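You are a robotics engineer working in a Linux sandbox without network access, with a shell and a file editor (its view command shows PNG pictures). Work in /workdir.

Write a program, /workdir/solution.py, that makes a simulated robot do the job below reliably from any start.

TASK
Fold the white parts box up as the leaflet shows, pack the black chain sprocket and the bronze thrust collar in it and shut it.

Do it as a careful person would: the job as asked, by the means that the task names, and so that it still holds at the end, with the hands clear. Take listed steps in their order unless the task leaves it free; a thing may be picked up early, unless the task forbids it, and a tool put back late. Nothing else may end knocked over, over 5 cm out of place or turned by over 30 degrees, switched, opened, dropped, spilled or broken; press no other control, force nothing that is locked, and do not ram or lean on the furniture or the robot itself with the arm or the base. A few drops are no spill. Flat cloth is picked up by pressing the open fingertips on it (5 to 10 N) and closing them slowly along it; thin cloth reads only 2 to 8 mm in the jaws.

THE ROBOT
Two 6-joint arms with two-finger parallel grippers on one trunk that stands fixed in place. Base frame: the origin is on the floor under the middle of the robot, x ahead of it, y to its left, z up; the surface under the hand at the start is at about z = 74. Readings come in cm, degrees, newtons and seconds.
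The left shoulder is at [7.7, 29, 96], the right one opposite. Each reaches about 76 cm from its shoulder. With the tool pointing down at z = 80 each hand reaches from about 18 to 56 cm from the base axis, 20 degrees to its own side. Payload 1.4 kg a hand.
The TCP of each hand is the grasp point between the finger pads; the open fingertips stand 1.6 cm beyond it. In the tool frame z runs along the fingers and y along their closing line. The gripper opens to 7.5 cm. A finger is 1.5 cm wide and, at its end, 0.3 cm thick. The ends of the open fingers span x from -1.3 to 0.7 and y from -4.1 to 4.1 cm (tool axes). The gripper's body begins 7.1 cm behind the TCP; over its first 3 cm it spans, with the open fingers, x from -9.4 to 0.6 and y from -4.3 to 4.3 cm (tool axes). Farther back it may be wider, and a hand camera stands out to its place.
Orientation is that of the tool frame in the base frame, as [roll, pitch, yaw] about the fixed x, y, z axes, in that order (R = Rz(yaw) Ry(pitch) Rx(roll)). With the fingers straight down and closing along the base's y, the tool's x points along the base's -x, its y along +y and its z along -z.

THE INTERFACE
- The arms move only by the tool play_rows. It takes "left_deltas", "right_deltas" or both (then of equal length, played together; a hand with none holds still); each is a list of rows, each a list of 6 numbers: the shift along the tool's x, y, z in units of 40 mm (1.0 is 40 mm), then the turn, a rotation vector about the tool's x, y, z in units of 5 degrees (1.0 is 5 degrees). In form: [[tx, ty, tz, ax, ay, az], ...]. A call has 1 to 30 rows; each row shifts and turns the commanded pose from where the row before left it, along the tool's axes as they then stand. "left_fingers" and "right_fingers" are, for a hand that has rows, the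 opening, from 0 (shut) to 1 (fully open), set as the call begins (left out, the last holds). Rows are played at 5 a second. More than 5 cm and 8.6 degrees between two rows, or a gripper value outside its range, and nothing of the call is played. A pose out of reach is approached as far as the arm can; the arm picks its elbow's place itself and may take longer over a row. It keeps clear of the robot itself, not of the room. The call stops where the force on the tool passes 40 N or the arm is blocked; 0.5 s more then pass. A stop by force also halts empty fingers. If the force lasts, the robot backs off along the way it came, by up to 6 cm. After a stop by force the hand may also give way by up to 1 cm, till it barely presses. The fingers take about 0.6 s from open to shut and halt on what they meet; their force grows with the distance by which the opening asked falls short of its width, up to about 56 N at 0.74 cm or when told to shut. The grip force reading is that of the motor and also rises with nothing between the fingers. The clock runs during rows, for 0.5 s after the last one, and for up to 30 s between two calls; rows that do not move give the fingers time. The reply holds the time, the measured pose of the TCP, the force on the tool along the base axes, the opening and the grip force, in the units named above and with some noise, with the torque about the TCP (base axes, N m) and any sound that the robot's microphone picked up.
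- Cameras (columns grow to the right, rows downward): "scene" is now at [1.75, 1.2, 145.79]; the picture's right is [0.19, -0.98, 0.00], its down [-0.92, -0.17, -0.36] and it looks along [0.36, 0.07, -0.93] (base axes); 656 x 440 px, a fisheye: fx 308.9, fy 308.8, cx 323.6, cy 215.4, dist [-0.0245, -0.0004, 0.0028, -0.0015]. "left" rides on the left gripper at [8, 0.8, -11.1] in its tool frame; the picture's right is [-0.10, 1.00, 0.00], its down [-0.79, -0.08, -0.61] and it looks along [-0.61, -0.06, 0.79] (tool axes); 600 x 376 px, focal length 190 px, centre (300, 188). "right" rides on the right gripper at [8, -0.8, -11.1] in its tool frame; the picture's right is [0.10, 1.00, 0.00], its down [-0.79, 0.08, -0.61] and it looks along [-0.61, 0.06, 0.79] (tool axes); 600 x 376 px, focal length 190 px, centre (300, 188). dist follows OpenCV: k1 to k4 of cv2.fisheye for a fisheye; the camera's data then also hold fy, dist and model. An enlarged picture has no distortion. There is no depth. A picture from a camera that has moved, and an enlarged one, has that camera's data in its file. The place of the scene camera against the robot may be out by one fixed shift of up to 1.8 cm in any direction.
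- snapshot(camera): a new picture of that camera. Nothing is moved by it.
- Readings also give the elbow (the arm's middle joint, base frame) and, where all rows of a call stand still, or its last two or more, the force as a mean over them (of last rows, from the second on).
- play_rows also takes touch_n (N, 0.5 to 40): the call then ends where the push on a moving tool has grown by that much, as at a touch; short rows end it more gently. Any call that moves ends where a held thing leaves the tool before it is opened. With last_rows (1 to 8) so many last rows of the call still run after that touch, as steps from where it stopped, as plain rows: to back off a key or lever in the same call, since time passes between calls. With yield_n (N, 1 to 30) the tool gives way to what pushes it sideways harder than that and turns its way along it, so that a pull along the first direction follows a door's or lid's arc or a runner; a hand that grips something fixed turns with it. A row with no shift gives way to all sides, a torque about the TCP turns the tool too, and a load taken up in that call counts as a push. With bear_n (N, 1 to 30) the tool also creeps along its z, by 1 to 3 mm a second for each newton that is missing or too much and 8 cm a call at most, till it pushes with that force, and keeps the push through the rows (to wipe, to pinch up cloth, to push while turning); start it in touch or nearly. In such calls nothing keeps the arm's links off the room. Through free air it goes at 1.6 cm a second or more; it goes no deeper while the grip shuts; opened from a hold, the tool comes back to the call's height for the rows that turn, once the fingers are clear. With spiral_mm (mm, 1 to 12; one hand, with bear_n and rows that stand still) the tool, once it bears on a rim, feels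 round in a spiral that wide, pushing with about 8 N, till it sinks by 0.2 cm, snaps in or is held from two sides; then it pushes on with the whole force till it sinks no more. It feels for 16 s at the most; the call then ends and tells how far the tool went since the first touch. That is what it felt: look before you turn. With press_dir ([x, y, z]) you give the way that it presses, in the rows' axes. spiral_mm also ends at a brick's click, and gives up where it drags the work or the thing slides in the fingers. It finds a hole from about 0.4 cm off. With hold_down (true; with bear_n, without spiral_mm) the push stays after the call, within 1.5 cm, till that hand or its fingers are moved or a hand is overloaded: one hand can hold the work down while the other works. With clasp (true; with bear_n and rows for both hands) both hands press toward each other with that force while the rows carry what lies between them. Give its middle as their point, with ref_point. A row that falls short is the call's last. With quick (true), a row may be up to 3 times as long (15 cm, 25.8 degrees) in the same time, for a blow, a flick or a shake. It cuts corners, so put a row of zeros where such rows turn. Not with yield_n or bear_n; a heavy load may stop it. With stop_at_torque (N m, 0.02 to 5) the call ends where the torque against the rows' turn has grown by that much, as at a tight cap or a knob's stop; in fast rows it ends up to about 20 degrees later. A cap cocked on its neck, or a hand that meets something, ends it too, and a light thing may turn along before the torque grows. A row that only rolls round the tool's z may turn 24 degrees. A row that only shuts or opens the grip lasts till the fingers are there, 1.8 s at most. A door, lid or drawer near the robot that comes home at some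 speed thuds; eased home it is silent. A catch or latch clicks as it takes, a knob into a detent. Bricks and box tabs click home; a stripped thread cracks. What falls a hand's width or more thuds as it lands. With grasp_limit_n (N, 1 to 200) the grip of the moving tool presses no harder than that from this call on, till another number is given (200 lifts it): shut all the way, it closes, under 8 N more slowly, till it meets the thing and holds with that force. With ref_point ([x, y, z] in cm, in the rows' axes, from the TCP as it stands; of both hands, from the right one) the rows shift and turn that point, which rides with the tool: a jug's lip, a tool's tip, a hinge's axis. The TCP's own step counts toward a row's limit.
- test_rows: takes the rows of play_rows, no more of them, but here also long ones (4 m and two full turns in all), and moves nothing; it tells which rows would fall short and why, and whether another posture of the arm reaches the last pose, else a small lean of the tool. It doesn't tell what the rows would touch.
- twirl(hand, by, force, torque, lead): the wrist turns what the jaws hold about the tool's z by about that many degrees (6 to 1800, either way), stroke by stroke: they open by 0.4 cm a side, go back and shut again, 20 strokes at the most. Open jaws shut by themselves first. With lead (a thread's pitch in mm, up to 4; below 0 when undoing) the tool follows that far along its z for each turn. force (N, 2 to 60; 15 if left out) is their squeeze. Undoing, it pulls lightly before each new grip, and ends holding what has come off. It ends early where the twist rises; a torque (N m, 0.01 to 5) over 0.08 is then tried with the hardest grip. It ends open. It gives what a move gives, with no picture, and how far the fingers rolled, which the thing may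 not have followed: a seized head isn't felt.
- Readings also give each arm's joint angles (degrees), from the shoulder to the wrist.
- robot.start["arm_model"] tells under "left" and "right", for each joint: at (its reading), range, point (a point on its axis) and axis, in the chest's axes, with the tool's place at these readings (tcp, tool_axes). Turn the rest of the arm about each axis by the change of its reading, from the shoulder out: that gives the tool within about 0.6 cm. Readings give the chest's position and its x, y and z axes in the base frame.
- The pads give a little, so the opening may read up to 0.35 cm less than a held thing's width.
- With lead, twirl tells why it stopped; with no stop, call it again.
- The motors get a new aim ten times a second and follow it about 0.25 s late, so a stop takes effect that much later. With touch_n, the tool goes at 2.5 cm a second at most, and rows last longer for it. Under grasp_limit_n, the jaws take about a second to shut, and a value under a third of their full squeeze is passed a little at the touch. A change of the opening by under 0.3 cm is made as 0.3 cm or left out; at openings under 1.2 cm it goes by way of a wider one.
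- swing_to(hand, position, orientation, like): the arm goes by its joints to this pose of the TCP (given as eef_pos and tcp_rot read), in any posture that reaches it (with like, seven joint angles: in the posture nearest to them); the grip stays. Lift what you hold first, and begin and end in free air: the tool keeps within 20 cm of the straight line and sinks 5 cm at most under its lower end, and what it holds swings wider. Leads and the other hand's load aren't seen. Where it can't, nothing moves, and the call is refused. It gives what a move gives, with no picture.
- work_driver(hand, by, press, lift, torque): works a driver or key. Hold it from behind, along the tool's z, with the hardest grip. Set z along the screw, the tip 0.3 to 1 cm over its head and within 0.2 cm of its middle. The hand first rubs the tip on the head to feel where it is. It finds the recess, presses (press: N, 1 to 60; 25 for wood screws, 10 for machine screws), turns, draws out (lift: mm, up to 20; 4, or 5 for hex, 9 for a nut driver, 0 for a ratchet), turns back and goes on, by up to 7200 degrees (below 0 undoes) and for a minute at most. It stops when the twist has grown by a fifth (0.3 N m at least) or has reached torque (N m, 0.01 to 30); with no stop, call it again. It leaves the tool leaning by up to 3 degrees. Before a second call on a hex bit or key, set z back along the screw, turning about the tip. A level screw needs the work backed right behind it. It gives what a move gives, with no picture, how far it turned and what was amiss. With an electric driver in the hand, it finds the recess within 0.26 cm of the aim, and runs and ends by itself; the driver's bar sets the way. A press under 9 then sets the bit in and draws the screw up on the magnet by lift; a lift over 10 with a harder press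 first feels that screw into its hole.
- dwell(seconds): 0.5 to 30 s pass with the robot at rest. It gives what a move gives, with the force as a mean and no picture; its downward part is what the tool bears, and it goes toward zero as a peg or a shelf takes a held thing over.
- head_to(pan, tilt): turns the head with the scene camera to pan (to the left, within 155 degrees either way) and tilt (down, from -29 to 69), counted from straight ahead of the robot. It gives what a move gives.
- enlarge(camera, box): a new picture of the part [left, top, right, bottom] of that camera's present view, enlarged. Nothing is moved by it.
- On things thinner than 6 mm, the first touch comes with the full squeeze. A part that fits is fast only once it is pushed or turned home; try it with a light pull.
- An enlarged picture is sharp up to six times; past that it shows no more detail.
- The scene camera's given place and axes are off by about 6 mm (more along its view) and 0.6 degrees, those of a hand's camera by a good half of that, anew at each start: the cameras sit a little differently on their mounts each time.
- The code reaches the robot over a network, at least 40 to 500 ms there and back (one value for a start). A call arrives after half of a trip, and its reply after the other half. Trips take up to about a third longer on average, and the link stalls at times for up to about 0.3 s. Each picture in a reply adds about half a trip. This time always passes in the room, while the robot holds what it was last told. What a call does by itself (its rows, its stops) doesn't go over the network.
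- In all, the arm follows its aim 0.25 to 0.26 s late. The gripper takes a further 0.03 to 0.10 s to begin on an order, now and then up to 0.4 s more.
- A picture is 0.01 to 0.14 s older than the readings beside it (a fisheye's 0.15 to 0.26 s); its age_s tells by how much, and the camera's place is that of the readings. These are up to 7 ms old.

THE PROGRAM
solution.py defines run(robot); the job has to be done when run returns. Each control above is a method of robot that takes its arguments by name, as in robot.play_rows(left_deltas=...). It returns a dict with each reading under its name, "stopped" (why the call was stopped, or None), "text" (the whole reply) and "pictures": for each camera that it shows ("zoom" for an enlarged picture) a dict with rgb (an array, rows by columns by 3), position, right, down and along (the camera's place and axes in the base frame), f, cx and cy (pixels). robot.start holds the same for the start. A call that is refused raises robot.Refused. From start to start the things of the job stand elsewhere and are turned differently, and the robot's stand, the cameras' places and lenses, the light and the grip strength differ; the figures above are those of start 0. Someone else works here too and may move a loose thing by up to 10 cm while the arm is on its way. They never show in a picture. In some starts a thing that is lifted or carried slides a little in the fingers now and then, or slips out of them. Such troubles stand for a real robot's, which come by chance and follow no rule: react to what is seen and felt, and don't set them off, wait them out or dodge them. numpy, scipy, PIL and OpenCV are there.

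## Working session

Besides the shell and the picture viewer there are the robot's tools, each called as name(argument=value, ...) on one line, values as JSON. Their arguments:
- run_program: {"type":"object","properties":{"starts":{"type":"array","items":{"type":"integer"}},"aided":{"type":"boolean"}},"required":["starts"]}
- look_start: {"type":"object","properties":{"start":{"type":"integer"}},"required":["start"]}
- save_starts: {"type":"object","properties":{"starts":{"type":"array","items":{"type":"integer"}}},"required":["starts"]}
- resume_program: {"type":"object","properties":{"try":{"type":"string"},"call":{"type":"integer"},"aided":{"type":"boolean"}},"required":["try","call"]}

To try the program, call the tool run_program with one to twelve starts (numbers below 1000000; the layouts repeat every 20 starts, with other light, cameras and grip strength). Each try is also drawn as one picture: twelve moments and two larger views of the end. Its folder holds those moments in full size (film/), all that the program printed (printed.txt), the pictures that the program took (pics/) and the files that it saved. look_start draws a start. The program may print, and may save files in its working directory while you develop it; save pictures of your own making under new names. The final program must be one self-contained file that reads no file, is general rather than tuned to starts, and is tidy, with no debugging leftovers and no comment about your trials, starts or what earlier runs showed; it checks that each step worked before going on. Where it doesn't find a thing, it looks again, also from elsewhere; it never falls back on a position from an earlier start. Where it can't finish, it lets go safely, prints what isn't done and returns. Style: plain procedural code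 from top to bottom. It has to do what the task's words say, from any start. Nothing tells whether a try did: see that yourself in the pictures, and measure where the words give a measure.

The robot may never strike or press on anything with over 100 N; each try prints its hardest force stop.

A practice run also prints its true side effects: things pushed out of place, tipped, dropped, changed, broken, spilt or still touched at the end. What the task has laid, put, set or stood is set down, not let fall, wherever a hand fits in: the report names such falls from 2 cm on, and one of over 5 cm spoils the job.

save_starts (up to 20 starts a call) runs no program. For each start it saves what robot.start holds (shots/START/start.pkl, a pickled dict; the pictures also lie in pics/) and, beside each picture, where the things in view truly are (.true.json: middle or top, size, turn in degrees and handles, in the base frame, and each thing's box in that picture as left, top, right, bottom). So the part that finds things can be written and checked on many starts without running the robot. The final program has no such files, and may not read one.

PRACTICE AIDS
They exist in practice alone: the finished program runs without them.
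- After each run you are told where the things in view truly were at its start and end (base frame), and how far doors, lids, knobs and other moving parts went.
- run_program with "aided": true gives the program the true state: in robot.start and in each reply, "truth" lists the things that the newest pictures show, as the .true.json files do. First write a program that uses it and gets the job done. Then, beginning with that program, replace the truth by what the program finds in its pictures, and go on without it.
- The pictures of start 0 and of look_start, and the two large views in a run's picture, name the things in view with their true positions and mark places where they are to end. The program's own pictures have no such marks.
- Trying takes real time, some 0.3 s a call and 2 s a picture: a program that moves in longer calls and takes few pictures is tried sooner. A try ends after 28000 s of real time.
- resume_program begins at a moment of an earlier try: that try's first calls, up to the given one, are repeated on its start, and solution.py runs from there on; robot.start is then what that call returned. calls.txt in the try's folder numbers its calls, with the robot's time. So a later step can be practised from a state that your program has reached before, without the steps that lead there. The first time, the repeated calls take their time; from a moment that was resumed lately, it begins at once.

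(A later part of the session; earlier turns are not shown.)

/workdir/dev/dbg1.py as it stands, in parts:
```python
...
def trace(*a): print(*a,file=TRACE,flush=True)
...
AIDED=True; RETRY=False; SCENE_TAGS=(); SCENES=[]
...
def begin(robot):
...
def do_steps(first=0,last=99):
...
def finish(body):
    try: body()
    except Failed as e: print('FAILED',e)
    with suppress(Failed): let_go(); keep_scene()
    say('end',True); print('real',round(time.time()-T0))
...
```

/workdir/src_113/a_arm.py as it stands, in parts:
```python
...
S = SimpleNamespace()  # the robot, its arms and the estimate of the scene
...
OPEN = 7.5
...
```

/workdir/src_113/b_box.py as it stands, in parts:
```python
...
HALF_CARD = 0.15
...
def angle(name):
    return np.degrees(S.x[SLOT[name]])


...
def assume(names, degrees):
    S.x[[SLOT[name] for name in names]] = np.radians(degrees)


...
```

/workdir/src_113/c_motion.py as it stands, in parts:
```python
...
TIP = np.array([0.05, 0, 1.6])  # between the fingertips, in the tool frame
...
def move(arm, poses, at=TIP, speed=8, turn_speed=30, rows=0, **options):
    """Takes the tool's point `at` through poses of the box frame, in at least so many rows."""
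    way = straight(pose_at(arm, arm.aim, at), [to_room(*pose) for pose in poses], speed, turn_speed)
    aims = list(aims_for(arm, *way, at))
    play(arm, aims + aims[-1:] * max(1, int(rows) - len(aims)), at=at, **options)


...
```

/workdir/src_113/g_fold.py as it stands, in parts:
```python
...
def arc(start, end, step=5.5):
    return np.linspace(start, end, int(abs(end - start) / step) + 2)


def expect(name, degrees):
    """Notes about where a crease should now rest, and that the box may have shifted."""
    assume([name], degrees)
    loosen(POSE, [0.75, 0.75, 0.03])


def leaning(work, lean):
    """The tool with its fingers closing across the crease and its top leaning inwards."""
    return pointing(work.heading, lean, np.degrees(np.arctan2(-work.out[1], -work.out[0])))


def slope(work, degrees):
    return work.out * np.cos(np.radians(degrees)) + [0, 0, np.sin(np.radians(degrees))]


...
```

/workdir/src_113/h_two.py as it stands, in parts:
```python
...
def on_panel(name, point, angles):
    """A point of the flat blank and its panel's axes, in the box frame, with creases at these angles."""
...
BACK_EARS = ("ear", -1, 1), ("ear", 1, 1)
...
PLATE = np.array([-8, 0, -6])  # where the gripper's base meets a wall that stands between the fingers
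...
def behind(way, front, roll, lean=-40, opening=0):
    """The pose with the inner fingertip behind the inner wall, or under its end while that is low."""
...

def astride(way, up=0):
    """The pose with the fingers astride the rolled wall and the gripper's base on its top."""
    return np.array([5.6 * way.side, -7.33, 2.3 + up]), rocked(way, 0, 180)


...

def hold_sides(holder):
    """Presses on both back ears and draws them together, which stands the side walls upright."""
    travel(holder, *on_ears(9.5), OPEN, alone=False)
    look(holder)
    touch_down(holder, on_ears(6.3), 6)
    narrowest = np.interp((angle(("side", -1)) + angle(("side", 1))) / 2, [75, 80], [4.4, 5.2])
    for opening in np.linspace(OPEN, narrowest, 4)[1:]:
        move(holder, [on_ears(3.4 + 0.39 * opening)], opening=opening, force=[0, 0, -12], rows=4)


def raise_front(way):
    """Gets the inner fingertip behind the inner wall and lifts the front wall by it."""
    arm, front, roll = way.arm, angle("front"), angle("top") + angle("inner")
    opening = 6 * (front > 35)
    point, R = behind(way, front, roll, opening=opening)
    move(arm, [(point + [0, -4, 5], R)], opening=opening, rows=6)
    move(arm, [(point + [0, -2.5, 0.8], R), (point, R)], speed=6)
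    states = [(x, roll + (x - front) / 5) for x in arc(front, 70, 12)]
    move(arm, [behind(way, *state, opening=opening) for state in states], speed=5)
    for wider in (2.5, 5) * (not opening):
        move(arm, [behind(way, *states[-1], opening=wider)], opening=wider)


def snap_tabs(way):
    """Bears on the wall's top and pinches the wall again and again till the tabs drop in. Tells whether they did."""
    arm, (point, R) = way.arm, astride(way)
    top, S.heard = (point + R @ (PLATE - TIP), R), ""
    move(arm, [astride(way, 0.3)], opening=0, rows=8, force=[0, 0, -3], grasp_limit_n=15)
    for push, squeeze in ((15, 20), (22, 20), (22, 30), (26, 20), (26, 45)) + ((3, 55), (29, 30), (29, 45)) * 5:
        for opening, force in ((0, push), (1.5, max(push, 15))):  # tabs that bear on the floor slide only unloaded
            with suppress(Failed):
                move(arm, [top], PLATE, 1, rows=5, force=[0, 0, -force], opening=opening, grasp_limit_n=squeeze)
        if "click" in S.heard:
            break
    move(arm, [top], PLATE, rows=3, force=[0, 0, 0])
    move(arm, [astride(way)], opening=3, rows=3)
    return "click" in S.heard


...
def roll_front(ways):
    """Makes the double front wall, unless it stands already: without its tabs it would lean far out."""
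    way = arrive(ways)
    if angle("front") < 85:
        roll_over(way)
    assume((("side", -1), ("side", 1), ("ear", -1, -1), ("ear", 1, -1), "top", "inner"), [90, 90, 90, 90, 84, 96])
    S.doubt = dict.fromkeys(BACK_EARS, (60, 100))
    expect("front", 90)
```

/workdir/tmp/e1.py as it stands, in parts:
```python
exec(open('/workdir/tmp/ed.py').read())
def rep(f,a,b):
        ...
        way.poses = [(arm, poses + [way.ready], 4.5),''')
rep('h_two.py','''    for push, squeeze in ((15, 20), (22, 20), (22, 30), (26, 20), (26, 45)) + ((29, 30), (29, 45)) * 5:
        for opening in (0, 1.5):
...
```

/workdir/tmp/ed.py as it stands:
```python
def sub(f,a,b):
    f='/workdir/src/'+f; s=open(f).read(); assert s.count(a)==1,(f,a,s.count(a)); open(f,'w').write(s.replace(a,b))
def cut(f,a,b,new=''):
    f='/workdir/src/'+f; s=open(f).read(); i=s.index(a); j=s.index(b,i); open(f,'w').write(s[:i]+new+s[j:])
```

```bash
cd /workdir; grep -n "safe_height" src/*.py; cat src/g_fold.py | head -70; cat tmp/ed.py; grep -n "stop\|PRINT" runs/113_start151/trace.txt | cut -c1-220
```

```text
src/c_motion.py:176:        rise(arm, OVER_LID if lid_between(arm, goal) else S.safe_height)
src/c_motion.py:191:        rise(arm, S.safe_height)
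src/f_look.py:146:    S.safe_height, S.next_steps, S.parts, S.doubt, S.way, S.heard = 8, [], [], {}, None, ""
src/l_lid.py:50:    S.doubt, S.safe_height = {"back": (24, 90), "lid": (0, 96)}, 20
src/l_lid.py:107:    S.doubt, S.safe_height = {}, 11
src/n_main.py:11:        if point[2] < TABLE + S.safe_height - 0.5:
src/n_main.py:14:                move(arm, [to_box(point - R[:, 2] * min(4, TABLE + S.safe_height - point[2]), R)])
src/n_main.py:16:                rise(arm, S.safe_height + 1)


# ---------------------------------------------------------------- folding flaps that lie on the table

KEPT = 0.59  # the share of a bend that a crease keeps when it has been held for some seconds
HOLD_ROWS = 22
MOST_LEAN = 42


def arc(start, end, step=5.5):
    return np.linspace(start, end, int(abs(end - start) / step) + 2)


def expect(name, degrees):
    """Notes about where a crease should now rest, and that the box may have shifted."""
    assume([name], degrees)
    loosen(POSE, [0.75, 0.75, 0.03])


def leaning(work, lean):
    """The tool with its fingers closing across the crease and its top leaning inwards."""
    return pointing(work.heading, lean, np.degrees(np.arctan2(-work.out[1], -work.out[0])))


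def slope(work, degrees):
    return work.out * np.cos(np.radians(degrees)) + [0, 0, np.sin(np.radians(degrees))]


def pinned(work, inside, lean, opening, up=0):
    """The pose with the inner fingertip on the card, that far inside the crease."""
    point = work.origin - inside * work.out + [0, 0, 2 * HALF_CARD + up]
    return point + slope(work, lean) * opening / 2, leaning(work, lean)


def farness(work):
    """1 for a flap that points away from the arm, -1 for one that points at it."""
    away = work.origin - to_box(work.arm.base, DOWN)[0]
    return work.out @ away / norm(away)


def ways_to_fold(name, low_only=False):
    """Each hand and heading that might work across this flap's crease."""
    _, at, out, outline = PANELS[name]
    ways, out = [], np.array([*out, 0.0])
    for arm in S.arms.values():
        for heading in (90, 270) if out[0] else (0, 180):
            along = [0, 22 * (name[0] == "wing"), 0] + 3.2 * (name == "flap") * pointing(heading)[:, 0]
            work = SimpleNamespace(arm=arm, name=name, heading=heading, out=out, origin=along + [*at, 0],
                                   length=((np.array(outline) - at) @ out[:2]).max())
            poses = [pinned(work, 1, -7, OPEN), pinned(work, 2, -3, OPEN, 10), pinned(work, 1, MOST_LEAN, 6.5)]
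            if not low_only:
                poses += [pinned(work, 4.4, 32, 1.5), pinned(work, 1, MOST_LEAN, 1)]
            work.poses, work.ready = [(arm, poses, 6)], poses[1]
            ways.append(work)
    return ways


def pin(work, inside, lean, force):
    """Sets the open fingers across the flap and presses the inner one on the card."""
    inside -= 0.1 + 0.25 * farness(work)
    move(work.arm, [pinned(work, inside, lean, OPEN, up) for up in (6, 1)], opening=OPEN)
    move(work.arm, [pinned(work, inside, lean, OPEN, -0.3)], speed=2, force=[0, 0, -4], rows=4)
    move(work.arm, [pinned(work, inside, lean, OPEN)], force=[0, 0, -force], rows=6)


def unpin(work, inside, lean):
    move(work.arm, [pinned(work, inside, max(lean - 6, -2), OPEN)], opening=OPEN, force=[0, 0, -4], rows=3)
    move(work.arm, [pinned(work, inside, 15, OPEN, 4)], force=[0, 0, 0])
    expect(work.name, 25)

def sub(f,a,b):
    f='/workdir/src/'+f; s=open(f).read(); assert s.count(a)==1,(f,a,s.count(a)); open(f,'w').write(s.replace(a,b))
def cut(f,a,b,new=''):
    f='/workdir/src/'+f; s=open(f).read(); i=s.index(a); j=s.index(b,i); open(f,'w').write(s[:i]+new+s[j:])
119:  >> stopped in row 2 (left hand): the force on the tool passed its limit at 40 N (the readings are from after the stop); the commanded pose is now the measured one
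121:PRINT #119 the left hand stopped short: stopped in row 2 (left hand): the force on the tool passed its limit at 40 N (the readings are from after the stop); the commanded pose is now the measured one; trying again
588:PRINT #562 1148 #562 end front=90 top=87 inner=92 back=88 lid=93 flap=87 s-=89 w-=94 e-+=90 w+=94 e++=90 B[40.5, -4.6, 74.1],4,0
589:PRINT #562 real 1069
```

```bash
cd /workdir; cat src/i_rise.py; cat ck.py; grep -n "CHECKPOINT 7\|tabs haven" runs/113_start{156,165,143,147,155,168}/trace.txt | cut -c1-150
```

```text
# ---------------------------------------------------------------- raising the back wall, folding the wings and the flap

LID_RESTS = {"back": 42, "lid": 13}  # about where the raised lid springs back to
PUSH_AT = 6.2  # how far from its hinge the lid is pushed
# The angles of the back wall and the lid, the tool's lean and its opening, and where it pushes.
BACK_PATH = np.linspace((15, 8, -55, 0, 10.5), (90, 24, -42, 0, 12), 7)
WING_START, WING_END = 22, 165
WING_LEAST = 91  # the wings have to lean in a little, or they land on the side walls
FLAP_BENT = np.array([35, 0, 105])  # the angles of the back wall, the lid and its flap as that is overbent
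FLAP_LEAST = 50  # the flap is left springy: by pressing on the front wall it keeps the lid shut


def facing_lid(side, near):
    """A pose over the box from where the camera sees the raised lid and the wing on one side; near is the robot's."""
    u, v, height, heading, lean, towards = (4, 7, 17, 90, 30, 55) if side == near else (-7, 9, 15, 45, 10, 30)
    return np.array([u * near, v, height]), pointing(90 - heading * near, lean, 90 - towards * near)


def doubt_lid(edge=None, most=0):
    """Notes that the raised lid may have settled elsewhere, and one of its edges at any angle up to this."""
    S.doubt = {"back": (0, 66), "lid": (-3, 36), **({edge: (-6, most)} if edge else {})}
    loosen(POSE, [0.75, 0.75, 0.03])


def tilted(way, point, lean):
    """A pose of the hand at the lid, which also leans towards the robot to spare its wrist."""
    return point + 1.2 * pointing(way.heading)[:, 0], leaning(way, lean) @ spin(1, -0.2 - 0.007 * abs(lean))


def by_flap(way, back, lid, flap, radius=2.6):
    """The pose with the fingers along the lid's flap."""
    point = on_panel("flap", [0, 27.49 + radius, 0], {"back": back, "lid": lid, "flap": flap})[0]
    return tilted(way, point, back + lid + flap - 90)


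def under_lid(way, v, height):
    return tilted(way, np.array([0, v, height]), BACK_PATH[0][2])


def on_lid(way, back, lid, lean, opening=OPEN, radius=PUSH_AT):
    """The pose with the inner fingertip on the lid's outer face."""
    point = on_panel("lid", [0, 13.14 + radius, -HALF_CARD - 0.15], {"back": back, "lid": lid})[0]
    return tilted(way, point + slope(way, lean) * opening / 2, lean)


def ways_at_lid(list_poses):
    """Each way to take a list of poses at the lid while the other hand holds the box by its front wall."""
    ways = []
    for arm, near, turn in product(S.arms.values(), (1, -1), (0, 20)):
        way = SimpleNamespace(arm=arm, name="lid", heading=90 - 90 * near, out=np.array([0, 1.0, 0]))
        way.front = partial(at_front, 90 - turn * near, u=1.2 * near)
        way.ready, way.hold = tilted(way, [0, 25, OVER_LID], 0), way.front()
        poses, holds = list_poses(way)
        holds = [over(way.hold)] + [way.hold] * (len(poses) - len(holds)) + holds
        way.poses = [(arm, [way.ready] + poses, 6), (other(arm), holds, 0)]
        ways.append(way)
    return ways


def poses_to_raise(way):
    return [under_lid(way, 34, 1), under_lid(way, 28, 12)] + [on_lid(way, *state) for state in BACK_PATH[::2]], []


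def push_back_up(way):
    """Slides the shut fingers under the lid by its tipped flap, pushes the back wall upright and holds it so."""
    arm, (_, v, height) = way.arm, on_panel("flap", [0, 32.2, 0], {})[0]
    low = np.clip(height - 5, 0.8, 8)
    travel(arm, *under_lid(way, v + 4, 12), 0)
    hold_blank(way)
    doubt_lid()
    assume(LID_RESTS, list(LID_RESTS.values()))
    move(arm, [under_lid(way, v + 3, low + 1.5)])
    move(arm, [under_lid(way, v + 2, low), under_lid(way, v - 2.5, low), on_lid(way, *BACK_PATH[0])], speed=4)
    move(arm, [on_lid(way, *state) for state in BACK_PATH], speed=6)
    move(arm, [on_lid(way, *BACK_PATH[-1])], rows=HOLD_ROWS + 6)
    move(arm, [on_lid(way, *state) for state in BACK_PATH[:1:-1]] + [under_lid(way, 28, 12)])
    release_blank(way)


def raise_back(ways):
    """Raises the back wall with the lid until it stays about half way up."""
    for _ in range(4):
        mend_ears()
        if not lid_up():
            fold_flap(ways_to_fold("flap", low_only=True), 15, 60)
        way = arrive(ways)
        if angle("back") > 33:
            return
        push_back_up(way)
    raise Failed("the back wall won't stay up")


def on_wing(way, degrees, up=0, creases=LID_RESTS):
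    """The pose with the fingers astride the wing's far corner, slanting so that they fit between it and the lid."""
    s = way.name[1]
    point, turn = on_panel(way.name, [s * 10.7, 23.9, 0], {way.name: degrees, **creases})
    R = turn @ spin(2, -0.3 * s) @ [[-s, 0, 0], [0, 0, -1], [0, -s, 0]]
    return point - up * R[:, 2], R


def ways_to_wing(side):
    ways = []
    for arm, near, heading in product(S.arms.values(), (1, -1), (70, 90, 110)):
        way = SimpleNamespace(arm=arm, name=("wing", side), ready=facing_lid(side, near), hold=at_front(heading))
        poses = [on_wing(way, WING_START, up, {"back": 38, "lid": 11}) for up in (0, 5)]
        poses += [on_wing(way, x) for x in np.linspace(70, WING_END, 3)] + [on_wing(way, KEPT * WING_END, 5)]
        way.poses = [(arm, poses + [way.ready], 4.5), (other(arm), [way.hold] * 6 + [at_front(heading, -20, 9)], 0)]
        ways.append(way)
    return ways


def turn_wing(way, end):
    """Turns a wing in by its far corner and holds it overbent."""
    arm, start, rest = way.arm, max(angle(way.name), WING_START), KEPT * end
    travel(arm, *on_wing(way, start, 5, {}), 6 if start < 60 else 4)
    hold_blank(way)
    move(arm, [on_wing(way, start, 0, {})], speed=6)
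    move(arm, [on_wing(way, start, 0, {})], opening=0, rows=5, grasp_limit_n=45)
    doubt_lid(way.name, 114)
    move(arm, [on_wing(way, x) for x in arc(start, end, 7.5)], turn_speed=40)
    move(arm, [on_wing(way, end)], rows=HOLD_ROWS + 6)
    move(arm, [on_wing(way, x) for x in arc(end, rest, 7.5)], turn_speed=40)
    move(arm, [on_wing(way, rest)], opening=3.5, rows=2)
    move(arm, [on_wing(way, rest, 5)])
    release_blank(way)
    assume([way.name, "flap"], [rest, 0])  # the gripper has pushed the flap straight


def fold_wing(ways):
    """Turns a wing of the raised lid in until it stays a little more than square to it."""
    name = ways[0].name
    for more in (0, 5, 10, 10, 10):
        way = arrive(ways)
        if angle(name) > WING_LEAST:
            return
        turn_wing(way, WING_END + more)
    raise Failed(f"the {name} won't stay in")


def poses_to_bend(way):
    return [by_flap(way, *LID_RESTS.values(), 15, 7), by_flap(way, *FLAP_BENT), by_flap(way, 40, 4, 60, 7)], []


def bend_flap(ways):
    """Takes the raised lid's flap by its end and overbends it until it stays bent in."""
    for more in (0, 8, 16, 16):
        way = arrive(ways)
        arm, start = way.arm, np.array([angle(name) for name in ("back", "lid", "flap")])
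        if start[2] > FLAP_LEAST:
            return
        end, rest = FLAP_BENT + [-more / 2, 0, more], np.array([42, 4, KEPT * (FLAP_BENT[2] + more)])
        travel(arm, *by_flap(way, *start, 7), 6)
        hold_blank(way)
        move(arm, [by_flap(way, *start)], speed=6)
        move(arm, [by_flap(way, *start)], opening=0, rows=5, grasp_limit_n=45)
        doubt_lid("flap", 75)
        move(arm, [by_flap(way, *x) for x in np.linspace(start, end, 12)])
        move(arm, [by_flap(way, *end)], rows=HOLD_ROWS)
        move(arm, [by_flap(way, *x) for x in np.linspace(end, rest, 6)])
        move(arm, [by_flap(way, *rest)], opening=4, rows=2)
        move(arm, [by_flap(way, *rest, 7)])
        release_blank(way)
        assume(("back", "lid", "flap"), rest)
    raise Failed("the lid's flap won't stay bent")
# usage: ck.py RUN:START:tag ...  -> prints BLOBS (time -> blob) for embedding
import sys,glob,zlib,base64,pickle
out={}
for a in sys.argv[1:]:
    r,s,t=a.split(':'); f=glob.glob(f'runs/{int(r):03d}_*start{s}*/**/ck_{t}.pkl',recursive=True)
    f=[x for x in f if f'start{s}/' in x or f'start{s}_' in x][0]; b=open(f,'rb').read(); keep,call=pickle.loads(b)
    out[keep['time']]=base64.b64encode(zlib.compress(b)); print('call',call,f,file=sys.stderr)
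print('BLOBS=%r'%out); print("def pick(robot): return BLOBS[min(BLOBS,key=lambda t:abs(t-robot.start['time_s']))]")
runs/113_start156/trace.txt:309:== 653 #291 CHECKPOINT 7 s-=76 e--=86 e-+=88 s+=78 e+-=86 e++=86 B[37.1, -0.6, 74.2],12,0
runs/113_start156/trace.txt:356:PRINT #335 the tabs haven't clicked; trying again
runs/113_start156/trace.txt:431:PRINT #413 the tabs haven't clicked; trying again
runs/113_start156/trace.txt:506:PRINT #491 the tabs haven't clicked; trying again
runs/113_start156/trace.txt:581:PRINT #569 the tabs haven't clicked; trying again
runs/113_start165/trace.txt:388:== 707 #371 CHECKPOINT 7 s-=80 e--=86 e-+=87 s+=80 e+-=85 e++=88 B[33.8, 4.7, 74.2],1,0
runs/113_start165/trace.txt:465:PRINT #447 the tabs haven't clicked; trying again
runs/113_start165/trace.txt:499:PRINT #483 the tabs haven't clicked; trying again
runs/113_start143/trace.txt:314:== 618 #303 CHECKPOINT 7 s-=75 e--=86 e-+=88 s+=80 e+-=86 e++=89 B[35.5, 5.8, 74.2],-9,0
runs/113_start143/trace.txt:352:PRINT #339 the tabs haven't clicked; trying again
runs/113_start143/trace.txt:387:PRINT #376 the tabs haven't clicked; trying again
runs/113_start147/trace.txt:319:== 598 #300 CHECKPOINT 7 s-=79 e--=86 e-+=88 s+=79 e+-=85 e++=86 B[34.8, 5.4, 74.2],-9,0
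runs/113_start147/trace.txt:357:PRINT #336 the tabs haven't clicked; trying again
runs/113_start147/trace.txt:391:PRINT #372 the tabs haven't clicked; trying again
runs/113_start155/trace.txt:362:== 672 #339 CHECKPOINT 7 s-=78 e--=86 e-+=89 s+=80 e+-=86 e++=87 B[36.0, 3.2, 74.2],0,0
runs/113_start155/trace.txt:400:PRINT #375 the tabs haven't clicked; trying again
runs/113_start168/trace.txt:312:== 603 #295 CHECKPOINT 7 s-=78 e--=86 e-+=88 s+=77 e+-=86 e++=89 B[39.3, 2.7, 74.2],0,0
runs/113_start168/trace.txt:350:PRINT #331 the tabs haven't clicked; trying again
```

```bash
cd /workdir; cat > tmp/e114.py <<'EOF'
import sys; sys.path.insert(0,'/workdir/tmp')
from ed import *
f='h_two.py'
cut(f,'def raise_front(way):','def snap_tabs(way):','''def raise_front(way):
    """Gets the inner fingertip behind the inner wall and lifts the front wall by it."""
    arm, front, roll = way.arm, angle("front"), angle("top") + angle("inner")
    point, R = behind(way, front, roll)
    move(arm, [(point + [0, -4, 5], R)], opening=0, rows=6)
    move(arm, [(point + [0, -2.5, 0.8], R), (point, R)], speed=6)
    states = [(x, roll + (x - front) / 5) for x in arc(front, 70, 12)]
    move(arm, [behind(way, *state) for state in states], speed=5)
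    for opening in (2.5, 5):
        move(arm, [behind(way, *states[-1], opening=opening)], opening=opening)


def stand_front(way):
    """Stands a half rolled wall up with the outer finger. Pressed on while it leans, it would drag the ears in."""
    start = angle("front") - 16
    move(way.arm, [outside(way, start, OPEN, back) for back in (7, 0)], opening=OPEN, speed=6)
    move(way.arm, [outside(way, x, OPEN) for x in arc(start, 90, 12)], speed=5)
    for opening in (6.5, 5.5):
        move(way.arm, [outside(way, 90, opening)], opening=opening)


''')
sub(f,'def astride(way, up=0):','''def outside(way, front, opening, back=0):
    """The pose with the outer fingertip on the front wall's outer face, or drawn back from there."""
    point = on_panel("front", [5.6 * way.side, -11.85, -HALF_CARD - 0.1], {"front": front})[0]
    R = leaning(way, -40)
    return point - slope(way, -40) * opening / 2 - back * R[:, 2], R


def astride(way, up=0):''')
sub(f,'''        for opening, force in ((0, push), (1.5, max(push, 15))):  # tabs that bear on the floor slide only unloaded
            with suppress(Failed):
                move(arm, [top], PLATE, 1, rows=5, force=[0, 0, -force], opening=opening, grasp_limit_n=squeeze)
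        if "click" in S.heard:
            break
''','''        for opening, force in ((0, push), (1.5, max(push, 15))):  # tabs that bear on the floor slide only unloaded
            with suppress(Failed):
                move(arm, [top], PLATE, 1, rows=5, force=[0, 0, -force], opening=opening, grasp_limit_n=squeeze)
        if "click" in S.heard or (squeeze > 40 and arm.opening > 3.5):  # the inner wall is jammed on the ears
            break
''')
sub(f,'''    hold_sides(holder)
    S.doubt = {"front": (0, 92), "inner": (0, 130)}
    raise_front(way)
    assume(("front", "top", "inner"), [52, 35, 72])  # where they spring back to
    for roll, lean, opening, push in path:
        move(arm, [behind(way, 90, roll, lean, opening)], speed=3, rows=3, force=[0, 0, -push], opening=opening)
''','''    again = angle("top") + angle("inner") > 70  # creases that have been bent no longer bear the front wall up
    hold_sides(holder)
    S.doubt, S.safe_height = {"front": (0, 92), "inner": (0, 130)}, 11
    (stand_front if again else raise_front)(way)
    assume(("front", "top", "inner"), [52, 35, 72])  # where they spring back to
    for roll, lean, opening, push in path:
        opening -= 1.1 * again
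        move(arm, [behind(way, 90, roll, lean, opening)], speed=3, rows=3, force=[0, 0, -push], opening=opening)
''')
sub(f,'''    S.doubt = dict.fromkeys(BACK_EARS, (60, 100))
    expect("front", 90)''','''    S.doubt, S.safe_height = dict.fromkeys(BACK_EARS, (60, 100)), 8
    expect("front", 90)''')
EOF
python3 tmp/e114.py; grep -n "def restore" -A22 dev/dbg1.py dev/dbg0.py | cut -c1-200; grep -n "def do_steps" -A18 dev/dbg1.py | cut -c1-200; sed -n 356,366p runs/113_start156/trace.txt | cut -c1-220; sed -n 108,124p runs/113_start151/trace.txt | sed 's/  */ /g' | cut -c1-200
```

```text
dev/dbg1.py:87:def restore(robot,blob):
dev/dbg1.py-88-    keep,CALLS[0]=pickle.loads(zlib.decompress(base64.b64decode(blob))); vars(S).update(keep); S.robot=Counting(robot); S.way=None; S.barred=[]; S.heard=''; S.next_steps=[]; read(robot.
dev/dbg1.py-89-    for a in S.arms.values(): a.loaded=False
dev/dbg1.py-90-    S.parts=[getattr(p,'place',p) for p in S.parts if not getattr(p,'packed',False)]
dev/dbg1.py-91-def begin(robot):
dev/dbg1.py-92-    global T0; T0=time.time()
dev/dbg1.py-93-    try:
dev/dbg1.py-94-        get_ready(Counting(robot))
dev/dbg1.py-95-        for arm in S.arms.values(): attempt(calibrate,arm)
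dev/dbg1.py-96-        P=[S.truth[k]['centre'][:2] for k in ('black chain sprocket','bronze thrust collar') if k in getattr(S,'truth',{})]
dev/dbg1.py-97-        trace('room',S.table_edge,S.table_end,S.leaflet.foot,S.leaflet.half_width,S.leaflet.axes[:,0],S.parts,P)
dev/dbg1.py-98-        for h in HANDS: trace("mount",S.x[MOUNT[h]][6:9],np.degrees(S.x[MOUNT[h]][9:]),np.degrees(S.x[MOUNT[h]][:6]))
dev/dbg1.py-99-        attempt(put_aside); trace('parts',S.parts); checkpoint('0')
dev/dbg1.py-100-    finally: savelog()
dev/dbg1.py-101-def resync(robot, blob, call):
dev/dbg1.py-102-    restore(robot, blob); CALLS[0] = call; S.next_steps=[]
dev/dbg1.py-103-    read(robot.start)
dev/dbg1.py-104-    for arm in S.arms.values():
dev/dbg1.py-105-        p, R = forward(arm, arm.q)[2:]
dev/dbg1.py-106-        swing(arm, inverse(arm, p + [0, 0, 1], R))
dev/dbg1.py-107-    S.robot.snapshot(camera='scene'); read(S.robot.dwell(seconds=0.5)); S.x[:17] = true_x()[:17]
dev/dbg1.py-108-def do_steps(first=0,last=99):
dev/dbg1.py-109-    steps=list_steps()
108:def do_steps(first=0,last=99):
109-    steps=list_steps()
110-    try:
111-        for k,(_,do,ways,*goal) in enumerate(steps):
112-            if first<=k<last:
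113-                S.next_steps=[step[2] for step in steps[k+1:] if step[2]]
114-                if RETRY: attempt(do,ways,*goal)
115-                else: do(ways,*goal)
116-                S.next_steps=[]
117-                if k+1 in SCENE_TAGS: keep_scene()
118-                checkpoint(str(k+1))
119-    finally: savelog()
120-
121-def finish(body):
122-    try: body()
123-    except Failed as e: print('FAILED',e)
124-    with suppress(Failed): let_go(); keep_scene()
125-    say('end',True); print('real',round(time.time()-T0))
126-T0=time.time()
PRINT #335 the tabs haven't clicked; trying again
#337 park:4 r [ -8.6 -36.2  23.4] d [-0.3 -0.2  0.1] F [ 0.  0. -2.] op 7.47 g 0  front=46 top=21 inner=70 e--=86 e-+=88 e+-=86 e++=86 B[37.9, 0.2, 74.2],-4,0
== 751 #338 let_go  front=46 top=21 inner=70 e--=86 e-+=88 e+-=86 e++=86 B[37.9, 0.2, 74.2],-4,0
  look 38 #340 s ok=True 224/0.85 dpose [-1.  0.] -0.3 {'front': -3.9, 'top': 35.1, 'inner': -34.3} 11.8s front=46 top=21 inner=70 e--=86 e-+=88 e+-=86 e++=86 B[37.9, 0.2, 74.2],-4,0
#343 travel:12 r [ -0. -15.  10.] d [-0.4  0.4 -0. ] F [ 1. -0.  2.] op 7.47 g 0  front=46 top=21 inner=70 s-=76 e--=86 e-+=88 s+=78 e+-=86 e++=86 B[37.9, 0.2, 74.2],-4,0
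  look 39 #344 r ok=True 196/0.92 dpose [-0.9  0.1] -0.2 {'top': 35.0, 'inner': -34.0} 0.9s front=46 top=21 inner=70 s-=76 e--=86 e-+=88 s+=78 e+-=86 e++=86 B[37.9, 0.2, 74.2],-4,0
#345 travel:6 l [-6.7 33.4 23.4] d [ 0.1 -0.2 -0.1] F [-5. -0. -3.] op 4.70 g 0  front=46 top=21 inner=70 s-=76 e--=86 e-+=88 s+=78 e+-=86 e++=86 B[37.9, 0.2, 74.2],-4,0
#346 travel:12 l [0.3 5.6 9.5] d [-0.3 -0.4 -0.1] F [-0.  0.  1.] op 7.51 g 0  front=46 top=21 inner=70 s-=76 e--=86 e-+=88 s+=78 e+-=86 e++=86 B[37.9, 0.2, 74.2],-4,0
  look 40 #347 l ok=True 151/0.86 dpose [-0.9  0. ] -0.2 {'top': 35.0, 'inner': -34.0} 0.1s front=46 top=21 inner=70 s-=76 e--=86 e-+=88 s+=78 e+-=86 e++=86 B[37.9, 0.2, 74.2],-4,0
#348 touch_down:2 l [0.3 5.6 7.3] d [-0.3 -0.4  0.1] F [-0. -0.  2.] op 7.51 g 0  front=46 top=21 inner=70 s-=76 e--=86 e-+=88 s+=78 e+-=86 e++=86 B[37.9, 0.2, 74.2],-4,0
#349 touch_down:3 l [0.3 5.6 6.3] d [-0.7 -0.4 -0. ] F [ 0. -0.  8.] op 7.47 g 0  front=46 top=21 inner=70 s-=76 e--=86 e-+=90 s+=78 e+-=86 e++=88 B[37.9, 0.2, 74.1],-4,0
#108 travel:12 l [ 9.4 0. 10.1] d [0.2 0.1 0.2] F [-7. 1. 0.] op 7.49 g 0 inner=21 s+=19 B[36.6, 18.1, 74.2],-15,0
 look 14 #109 l ok=True 123/0.97 dpose [-1.2 0.6] 1.6 {} 0.4s inner=21 s+=19 B[36.6, 18.1, 74.2],-15,0
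#110 pin:3 l [10.3 0. 1.2] d [0.4 0.1 0.2] F [ 0. -1. 2.] op 7.49 g 0 inner=21 s+=19 B[36.6, 18.1, 74.2],-15,0
#111 pin:4 l [10.3 0. -0.1] d [-0. 0.1 0.3] F [ 1. -1. 8.] op 7.49 g 0 inner=21 s+=19 B[36.6, 18.1, 74.1],-15,0
#112 pin:5 l [10.3 0. 0.2] d [-0.2 -0.1 -0.2] F [ 3. 1. 14.] op 7.49 g 0 inner=21 s+=19 B[36.6, 18.1, 74.1],-15,0
#113 prise:7 l [9.5 0. 0.2] d [-0. -0. -0.3] F [ 7. 1. 17.] op 6.36 g 10 inner=21 s+=20 B[36.6, 18.1, 74.1],-15,0
#114 prise:12 l [9.4 0. 0.5] d [-0.1 -0. -0.3] F [ 7. -0. 20.] op 6.29 g 7 inner=21 s+=26 B[36.6, 18.1, 74.1],-15,0
#115 prise:12 l [9. 0. 1.2] d [-0.2 -0.2 -0.2] F [ 6. -0. 19.] op 5.66 g 8 inner=21 s+=41 B[36.4, 18.2, 74.1],-15,0
#116 prise:12 l [8.3 0. 1.6] d [-0.4 -0.4 -0.2] F [ 6. -1. 16.] op 4.92 g 16 inner=21 s+=50 B[35.4, 18.6, 74.1],-16,0
#117 prise:12 l [7.4 0. 1.7] d [-0. -0.5 -0.2] F [ 0. -0. 22.] op 4.63 g 11 inner=21 s+=65 B[35.4, 18.6, 74.1],-16,0
#118 prise:13 l [7.4 0. 1.7] d [ 0.2 -0.4 0.2] F [-2. 0. 21.] op 4.63 g 11 inner=21 s+=65 B[35.4, 18.6, 74.1],-16,0
 >> stopped in row 2 (left hand): the force on the tool passed its limit at 40 N (the readings are from after the stop); the commanded pose is now the measured one
#119 unpin:1 l [ 8.8 -0.3 3.3] d [0. 0. 0.] F [1. 0. 0.] op 6.43 g 0 STOP inner=21 s+=35 B[35.4, 18.6, 74.2],-16,0
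PRINT #119 the left hand stopped short: stopped in row 2 (left hand): the force on the tool passed its limit at 40 N (the readings are from after the stop); the commanded pose is now the measured one;
#120 let_go:10 l [ 8.7 -0.3 3.3] d [ 0.1 -0.1 0.1] F [-2. -0. 2.] op 7.44 g 0 inner=21 s+=35 B[35.4, 18.6, 74.1],-16,0
#121 let_go:11 l [ 5.9 -0.3 6.1] d [-1.1 -0.1 -1.4] F [ 4. -0. -4.] op 7.46 g 0 inner=21 s+=35 B[35.3, 18.6, 74.2],-16,0
#122 rise:5 l [ 5.9 -0.3 9. ] d [-0.4 -0.2 -0.9] F [-1. 0. -2.] op 7.46 g 0 inner=21 s+=35 B[35.3, 18.6, 74.2],-16,0
```

```bash
cd /workdir; python3 - <<'EOF'
import sys; sys.path.insert(0,'/workdir/tmp')
from ed import *
sub('h_two.py','(squeeze > 40 and arm.opening > 3.5):  # the inner wall is jammed on the ears','arm.opening > 4:  # fingers that stay apart hold a wall that is jammed on the ears')
EOF
cat > tmp/run_reroll.py <<'EOF'
_snap=snap_tabs
def snap_tabs(way):
    S.forced=getattr(S,'forced',0)+1
    if S.forced<=2:
        trace('FORCED ABORT')
        arm,(point,R)=way.arm,astride(way); top=(point+R@(PLATE-TIP),R); S.heard=''
        move(arm,[astride(way,0.3)],opening=0,rows=8,force=[0,0,-3],grasp_limit_n=15)
        move(arm,[top],PLATE,rows=12,force=[0,0,0]); move(arm,[astride(way)],opening=3,rows=3)
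        return 'click' in S.heard
    return _snap(way)
def run(robot):
    global RETRY, AIDED
    RETRY=True; AIDED=False
    finish(lambda:(begin(robot),do_steps(0,8)))
EOF
cat tmp/run_reroll.py | ./b.sh; python3 -c "import solution"; cat tmp/all.sh; (time tmp/all.sh 16 5) 2>&1 | tail -12
```

```text
#!/bin/bash
cd /workdir; for n in ${@:-$(seq 0 19)}; do echo $n; done | xargs -P2 -I{} sh -c 'python3 dry.py {} > tmp/dry_{}.txt 2>&1'
for n in ${@:-$(seq 0 19)}; do echo "== $n: drags $(grep -c ' drag ' tmp/dry_$n.txt) carries $(grep -c ' carry ' tmp/dry_$n.txt) | $(tail -1 tmp/dry_$n.txt)"; sed -n '/ roll_front/,$p' tmp/dry_$n.txt | grep -v "push_flap\|turn_wing \(8\|9\|10\) .*'flap'" | sed 's/ cpu.*//; s/^[0-9]*s [0-9]* //; s/arms.room.joint.table//; s/  */ /g' | uniq | tr '\n' ';' | cut -c1-700; echo; done
== 16: drags 1 carries 4 | 953s 421 shut_lid lid l cpu 0.1
roll_front r;fold_flap flap l; carry l to [38. 6.] -1.0;raise_back lid l; carry r to [41. 0.] 23.0;fold_wing ('wing', 1) l;fold_wing ('wing', -1) l; carry r to [41. 0.] 7.0;bend_flap lid l;pack r;shut_lid lid l;

== 5: drags 0 carries 4 | 949s 414 shut_lid lid l cpu 0.1
roll_front r;fold_flap flap l; carry l to [38. 6.] 0.0;raise_back lid l; carry r to [ 33.5 -12. ] 8.0;fold_wing ('wing', 1) l; carry r to [36.5 -6. ] 0.0;fold_wing ('wing', -1) l;bend_flap lid l;pack r;shut_lid lid l;


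real	0m6.398s
user	0m10.992s
sys	0m0.428s
```

run_program(starts=[156,165,143,147,155,168,157,151,144,150,152,161], aided=true)

```text
start 156: the program ran to its end; ended at 934 s after 426 calls; force stops 0; side effects: none; picture: runs/114_start156/film.png
truly, at the start (base frame, cm): white parts box middle [41.6, 17.3, 74.1], turned 23.0 degrees; black chain sprocket middle [39.6, -10.8, 74.8], turned 36.0 degrees; white parts box inside top [41.5, 17.4, 74.3], turned 23.0 degrees; bronze thrust collar middle [55.8, -18.2, 74.8], turned 134.0 degrees; white parts box left side middle [32.0, 13.2, 74.1], turned to -0.0 degrees (shut 90.0, open 0.0); white parts box back wall middle [37.5, 26.9, 74.1], turned to -0.0 degrees (shut 90.0, open 0.0); white parts box left back ear middle [28.0, 22.6, 74.1], turned to 0.0 degrees (shut 90.0, open 0.0); white parts box front wall middle [45.7, 7.7, 74.1], turned to -0.0 degrees (shut 90.0, open 0.0); white parts box left front ear middle [36.0, 3.7, 74.1], turned to -0.0 degrees (shut 90.0, open 0.0); white parts box right side middle [51.2, 21.3, 74.1], turned to -0.0 degrees (shut 90.0, open 0.0); white parts box wall top middle [46.9, 4.8, 74.1], turned to -0.0 degrees (shut 90.0, open 0.0); white parts box right back ear middle [47.1, 30.8, 74.1], turned to 0.0 degrees (shut 90.0, open 0.0); white parts box inner wall middle [48.1, 2.0, 74.1], turned to -0.0 degrees (shut 90.0, open 0.0); white parts box lid middle [33.6, 36.0, 74.1], turned to 0.0 degrees (shut 90.0, open 0.0); white parts box left lid wing middle [24.9, 32.6, 74.1], turned to 0.0 degrees (shut 90.0, open 0.0); white parts box right front ear middle [55.2, 11.9, 74.1], turned to -0.0 degrees (shut 90.0, open 0.0)
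truly, at the end (base frame, cm): white parts box middle [38.1, 0.5, 74.2], turned -5.0 degrees; black chain sprocket middle [35.1, -32.6, 74.8], turned 1.0 degrees; white parts box inside top [38.1, 0.7, 74.3], turned -5.0 degrees; bronze thrust collar middle [51.7, -31.4, 74.8], turned 119.0 degrees; white parts box lid flap middle [40.5, 30.1, 74.2], turned to 0.0 degrees (shut 90.0, open 0.0); white parts box left lid wing middle [30.5, 21.8, 74.2], turned to 0.1 degrees (shut 90.0, open 0.0); white parts box lid middle [39.8, 20.8, 74.2], turned to -0.0 degrees (shut 90.0, open 0.0); white parts box left back ear middle [34.1, 8.3, 76.8], turned to 88.3 degrees (shut 90.0, open 0.0); white parts box right lid wing middle [49.1, 20.3, 74.2], turned to 0.1 degrees (shut 90.0, open 0.0); white parts box wall top middle [37.5, -6.8, 79.7], turned to 87.2 degrees (shut 90.0, open 0.0); white parts box back wall middle [39.0, 10.9, 74.2], turned to 0.0 degrees (shut 90.0, open 0.0); white parts box left front ear middle [32.9, -6.4, 76.8], turned to 89.6 degrees (shut 90.0, open 0.0); white parts box front wall middle [37.5, -7.2, 76.9], turned to 89.5 degrees (shut 90.0, open 0.0); white parts box inner wall middle [37.6, -6.5, 77.0], turned to 92.1 degrees (shut 90.0, open 0.0); white parts box right front ear middle [42.3, -7.2, 76.9], turned to 89.6 degrees (shut 90.0, open 0.0); white parts box right back ear middle [43.5, 7.5, 76.9], turned to 87.5 degrees (shut 90.0, open 0.0)
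truly, parts that move: white parts box left side turns from 90 (shut) to 0 (open) degrees: -0 at the start, -0 to 130.2 on the way, 91.4 at the end; white parts box back wall turns from 90 (shut) to 0 (open) degrees: -0 at the start, -1.2 to 2.2 on the way, 0 at the end; white parts box left back ear turns from 90 (shut) to 0 (open) degrees: 0 at the start, 0 to 149.9 on the way, 88.3 at the end; white parts box front wall turns from 90 (shut) to 0 (open) degrees: -0 at the start, -0.1 to 90.5 on the way, 89.5 at the end; white parts box left front ear turns from 90 (shut) to 0 (open) degrees: -0 at the start, -0 to 147 on the way, 89.6 at the end; white parts box right side turns from 90 (shut) to 0 (open) degrees: -0 at the start, -0 to 130.6 on the way, 89.2 at the end; white parts box wall top turns from 90 (shut) to 0 (open) degrees: -0 at the start, -0.3 to 88.4 on the way, 87.2 at the end; white parts box right back ear turns from 90 (shut) to 0 (open) degrees: 0 at the start, 0 to 148.7 on the way, 87.5 at the end
the tabs haven't clicked; trying again
the tabs haven't clicked; trying again
933 #426 end front=90 top=87 inner=92 e--=90 e-+=88 e+-=90 e++=88 B[38.1, 0.5, 74.2],-5,0
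real 913

start 165: the program ran to its end; ended at 817 s after 431 calls; force stops 0; side effects: none; picture: runs/114_start165/film.png
truly, at the start (base frame, cm): white parts box middle [38.7, 28.8, 74.1], turned 0.0 degrees; black chain sprocket middle [41.0, 1.5, 74.8], turned -163.0 degrees; white parts box inside top [38.7, 29.0, 74.3], turned 0.0 degrees; bronze thrust collar middle [30.7, -0.3, 74.8], turned 179.0 degrees; white parts box left side middle [28.3, 28.9, 74.1], turned to -0.0 degrees (shut 90.0, open 0.0); white parts box left front ear middle [28.3, 18.6, 74.1], turned to -0.0 degrees (shut 90.0, open 0.0); white parts box front wall middle [38.7, 18.4, 74.1], turned to -0.0 degrees (shut 90.0, open 0.0); white parts box left back ear middle [28.3, 39.1, 74.1], turned to 0.0 degrees (shut 90.0, open 0.0); white parts box wall top middle [38.7, 15.3, 74.1], turned to -0.0 degrees (shut 90.0, open 0.0); white parts box back wall middle [38.7, 39.3, 74.1], turned to -0.0 degrees (shut 90.0, open 0.0); white parts box inner wall middle [38.6, 12.3, 74.1], turned to -0.0 degrees (shut 90.0, open 0.0); white parts box right side middle [49.1, 28.8, 74.1], turned to -0.0 degrees (shut 90.0, open 0.0); white parts box right front ear middle [49.1, 18.6, 74.1], turned to -0.0 degrees (shut 90.0, open 0.0); white parts box right back ear middle [49.1, 39.1, 74.1], turned to 0.0 degrees (shut 90.0, open 0.0); white parts box left lid wing middle [29.4, 49.5, 74.1], turned to 0.0 degrees (shut 90.0, open 0.0); white parts box lid middle [38.7, 49.2, 74.1], turned to 0.0 degrees (shut 90.0, open 0.0)
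truly, at the end (base frame, cm): white parts box middle [33.3, 5.0, 74.2], turned -1.0 degrees; black chain sprocket middle [48.9, -18.8, 74.8], turned 169.0 degrees; white parts box inside top [33.3, 5.2, 74.3], turned -1.0 degrees; bronze thrust collar middle [27.8, -27.3, 74.8], turned 135.0 degrees; white parts box lid flap middle [33.9, 34.7, 74.2], turned to 0.0 degrees (shut 90.0, open 0.0); white parts box left lid wing middle [24.4, 25.8, 74.2], turned to 0.3 degrees (shut 90.0, open 0.0); white parts box lid middle [33.7, 25.3, 74.1], turned to -0.0 degrees (shut 90.0, open 0.0); white parts box right lid wing middle [43.1, 25.5, 74.2], turned to 0.1 degrees (shut 90.0, open 0.0); white parts box left back ear middle [28.7, 12.5, 76.9], turned to 88.1 degrees (shut 90.0, open 0.0); white parts box back wall middle [33.5, 15.4, 74.2], turned to -0.0 degrees (shut 90.0, open 0.0); white parts box right back ear middle [38.2, 12.3, 76.9], turned to 88.7 degrees (shut 90.0, open 0.0); white parts box left side middle [25.7, 5.1, 76.9], turned to 89.2 degrees (shut 90.0, open 0.0); white parts box wall top middle [33.2, -2.4, 79.7], turned to 85.3 degrees (shut 90.0, open 0.0); white parts box left front ear middle [28.4, -2.3, 76.9], turned to 89.6 degrees (shut 90.0, open 0.0); white parts box front wall middle [33.2, -2.7, 76.9], turned to 89.5 degrees (shut 90.0, open 0.0); white parts box inner wall middle [33.2, -2.0, 77.0], turned to 93.9 degrees (shut 90.0, open 0.0)
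truly, parts that move: white parts box left side turns from 90 (shut) to 0 (open) degrees: -0 at the start, -0 to 129.7 on the way, 89.2 at the end; white parts box left front ear turns from 90 (shut) to 0 (open) degrees: -0 at the start, -0 to 146.6 on the way, 89.6 at the end; white parts box front wall turns from 90 (shut) to 0 (open) degrees: -0 at the start, -0.1 to 90.5 on the way, 89.5 at the end; white parts box left back ear turns from 90 (shut) to 0 (open) degrees: 0 at the start, 0 to 150.2 on the way, 88.1 at the end; white parts box wall top turns from 90 (shut) to 0 (open) degrees: -0 at the start, -0.4 to 86.7 on the way, 85.3 at the end; white parts box back wall turns from 90 (shut) to 0 (open) degrees: -0 at the start, -5.5 to 2.2 on the way, -0 at the end; white parts box inner wall turns from 90 (shut) to 0 (open) degrees: -0 at the start, -0 to 135.2 on the way, 93.9 at the end; white parts box right side turns from 90 (shut) to 0 (open) degrees: -0 at the start, -0 to 134.4 on the way, 89.7 at the end
the tabs haven't clicked; trying again
the tabs haven't clicked; trying again
817 #431 end front=90 top=85 inner=94 s-=89 e--=90 e-+=88 e++=89 B[33.3, 5.0, 74.2],-1,0
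real 850

start 143: the program ran to its end; ended at 822 s after 409 calls; force stops 0; side effects: none; picture: runs/114_start143/film.png
truly, at the start (base frame, cm): white parts box middle [38.8, 12.5, 74.1], turned 9.0 degrees; black chain sprocket middle [24.8, -1.0, 74.8], turned -110.0 degrees; white parts box inside top [38.7, 12.7, 74.3], turned 9.0 degrees; bronze thrust collar middle [42.0, -20.7, 74.8], turned -63.0 degrees; white parts box left back ear middle [26.8, 21.0, 74.1], turned to 0.0 degrees (shut 90.0, open 0.0); white parts box left side middle [28.5, 10.8, 74.1], turned to -0.0 degrees (shut 90.0, open 0.0); white parts box back wall middle [37.0, 22.8, 74.1], turned to -0.0 degrees (shut 90.0, open 0.0); white parts box left lid wing middle [26.2, 31.4, 74.1], turned to 0.0 degrees (shut 90.0, open 0.0); white parts box lid middle [35.4, 32.6, 74.1], turned to 0.0 degrees (shut 90.0, open 0.0); white parts box left front ear middle [30.2, 0.7, 74.1], turned to -0.0 degrees (shut 90.0, open 0.0); white parts box front wall middle [40.5, 2.2, 74.1], turned to -0.0 degrees (shut 90.0, open 0.0); white parts box right back ear middle [47.3, 24.4, 74.1], turned to 0.0 degrees (shut 90.0, open 0.0); white parts box right side middle [49.0, 14.2, 74.1], turned to -0.0 degrees (shut 90.0, open 0.0); white parts box wall top middle [41.0, -0.8, 74.1], turned to -0.0 degrees (shut 90.0, open 0.0); white parts box right lid wing middle [44.5, 34.4, 74.1], turned to 0.0 degrees (shut 90.0, open 0.0); white parts box inner wall middle [41.5, -3.8, 74.1], turned to -0.0 degrees (shut 90.0, open 0.0)
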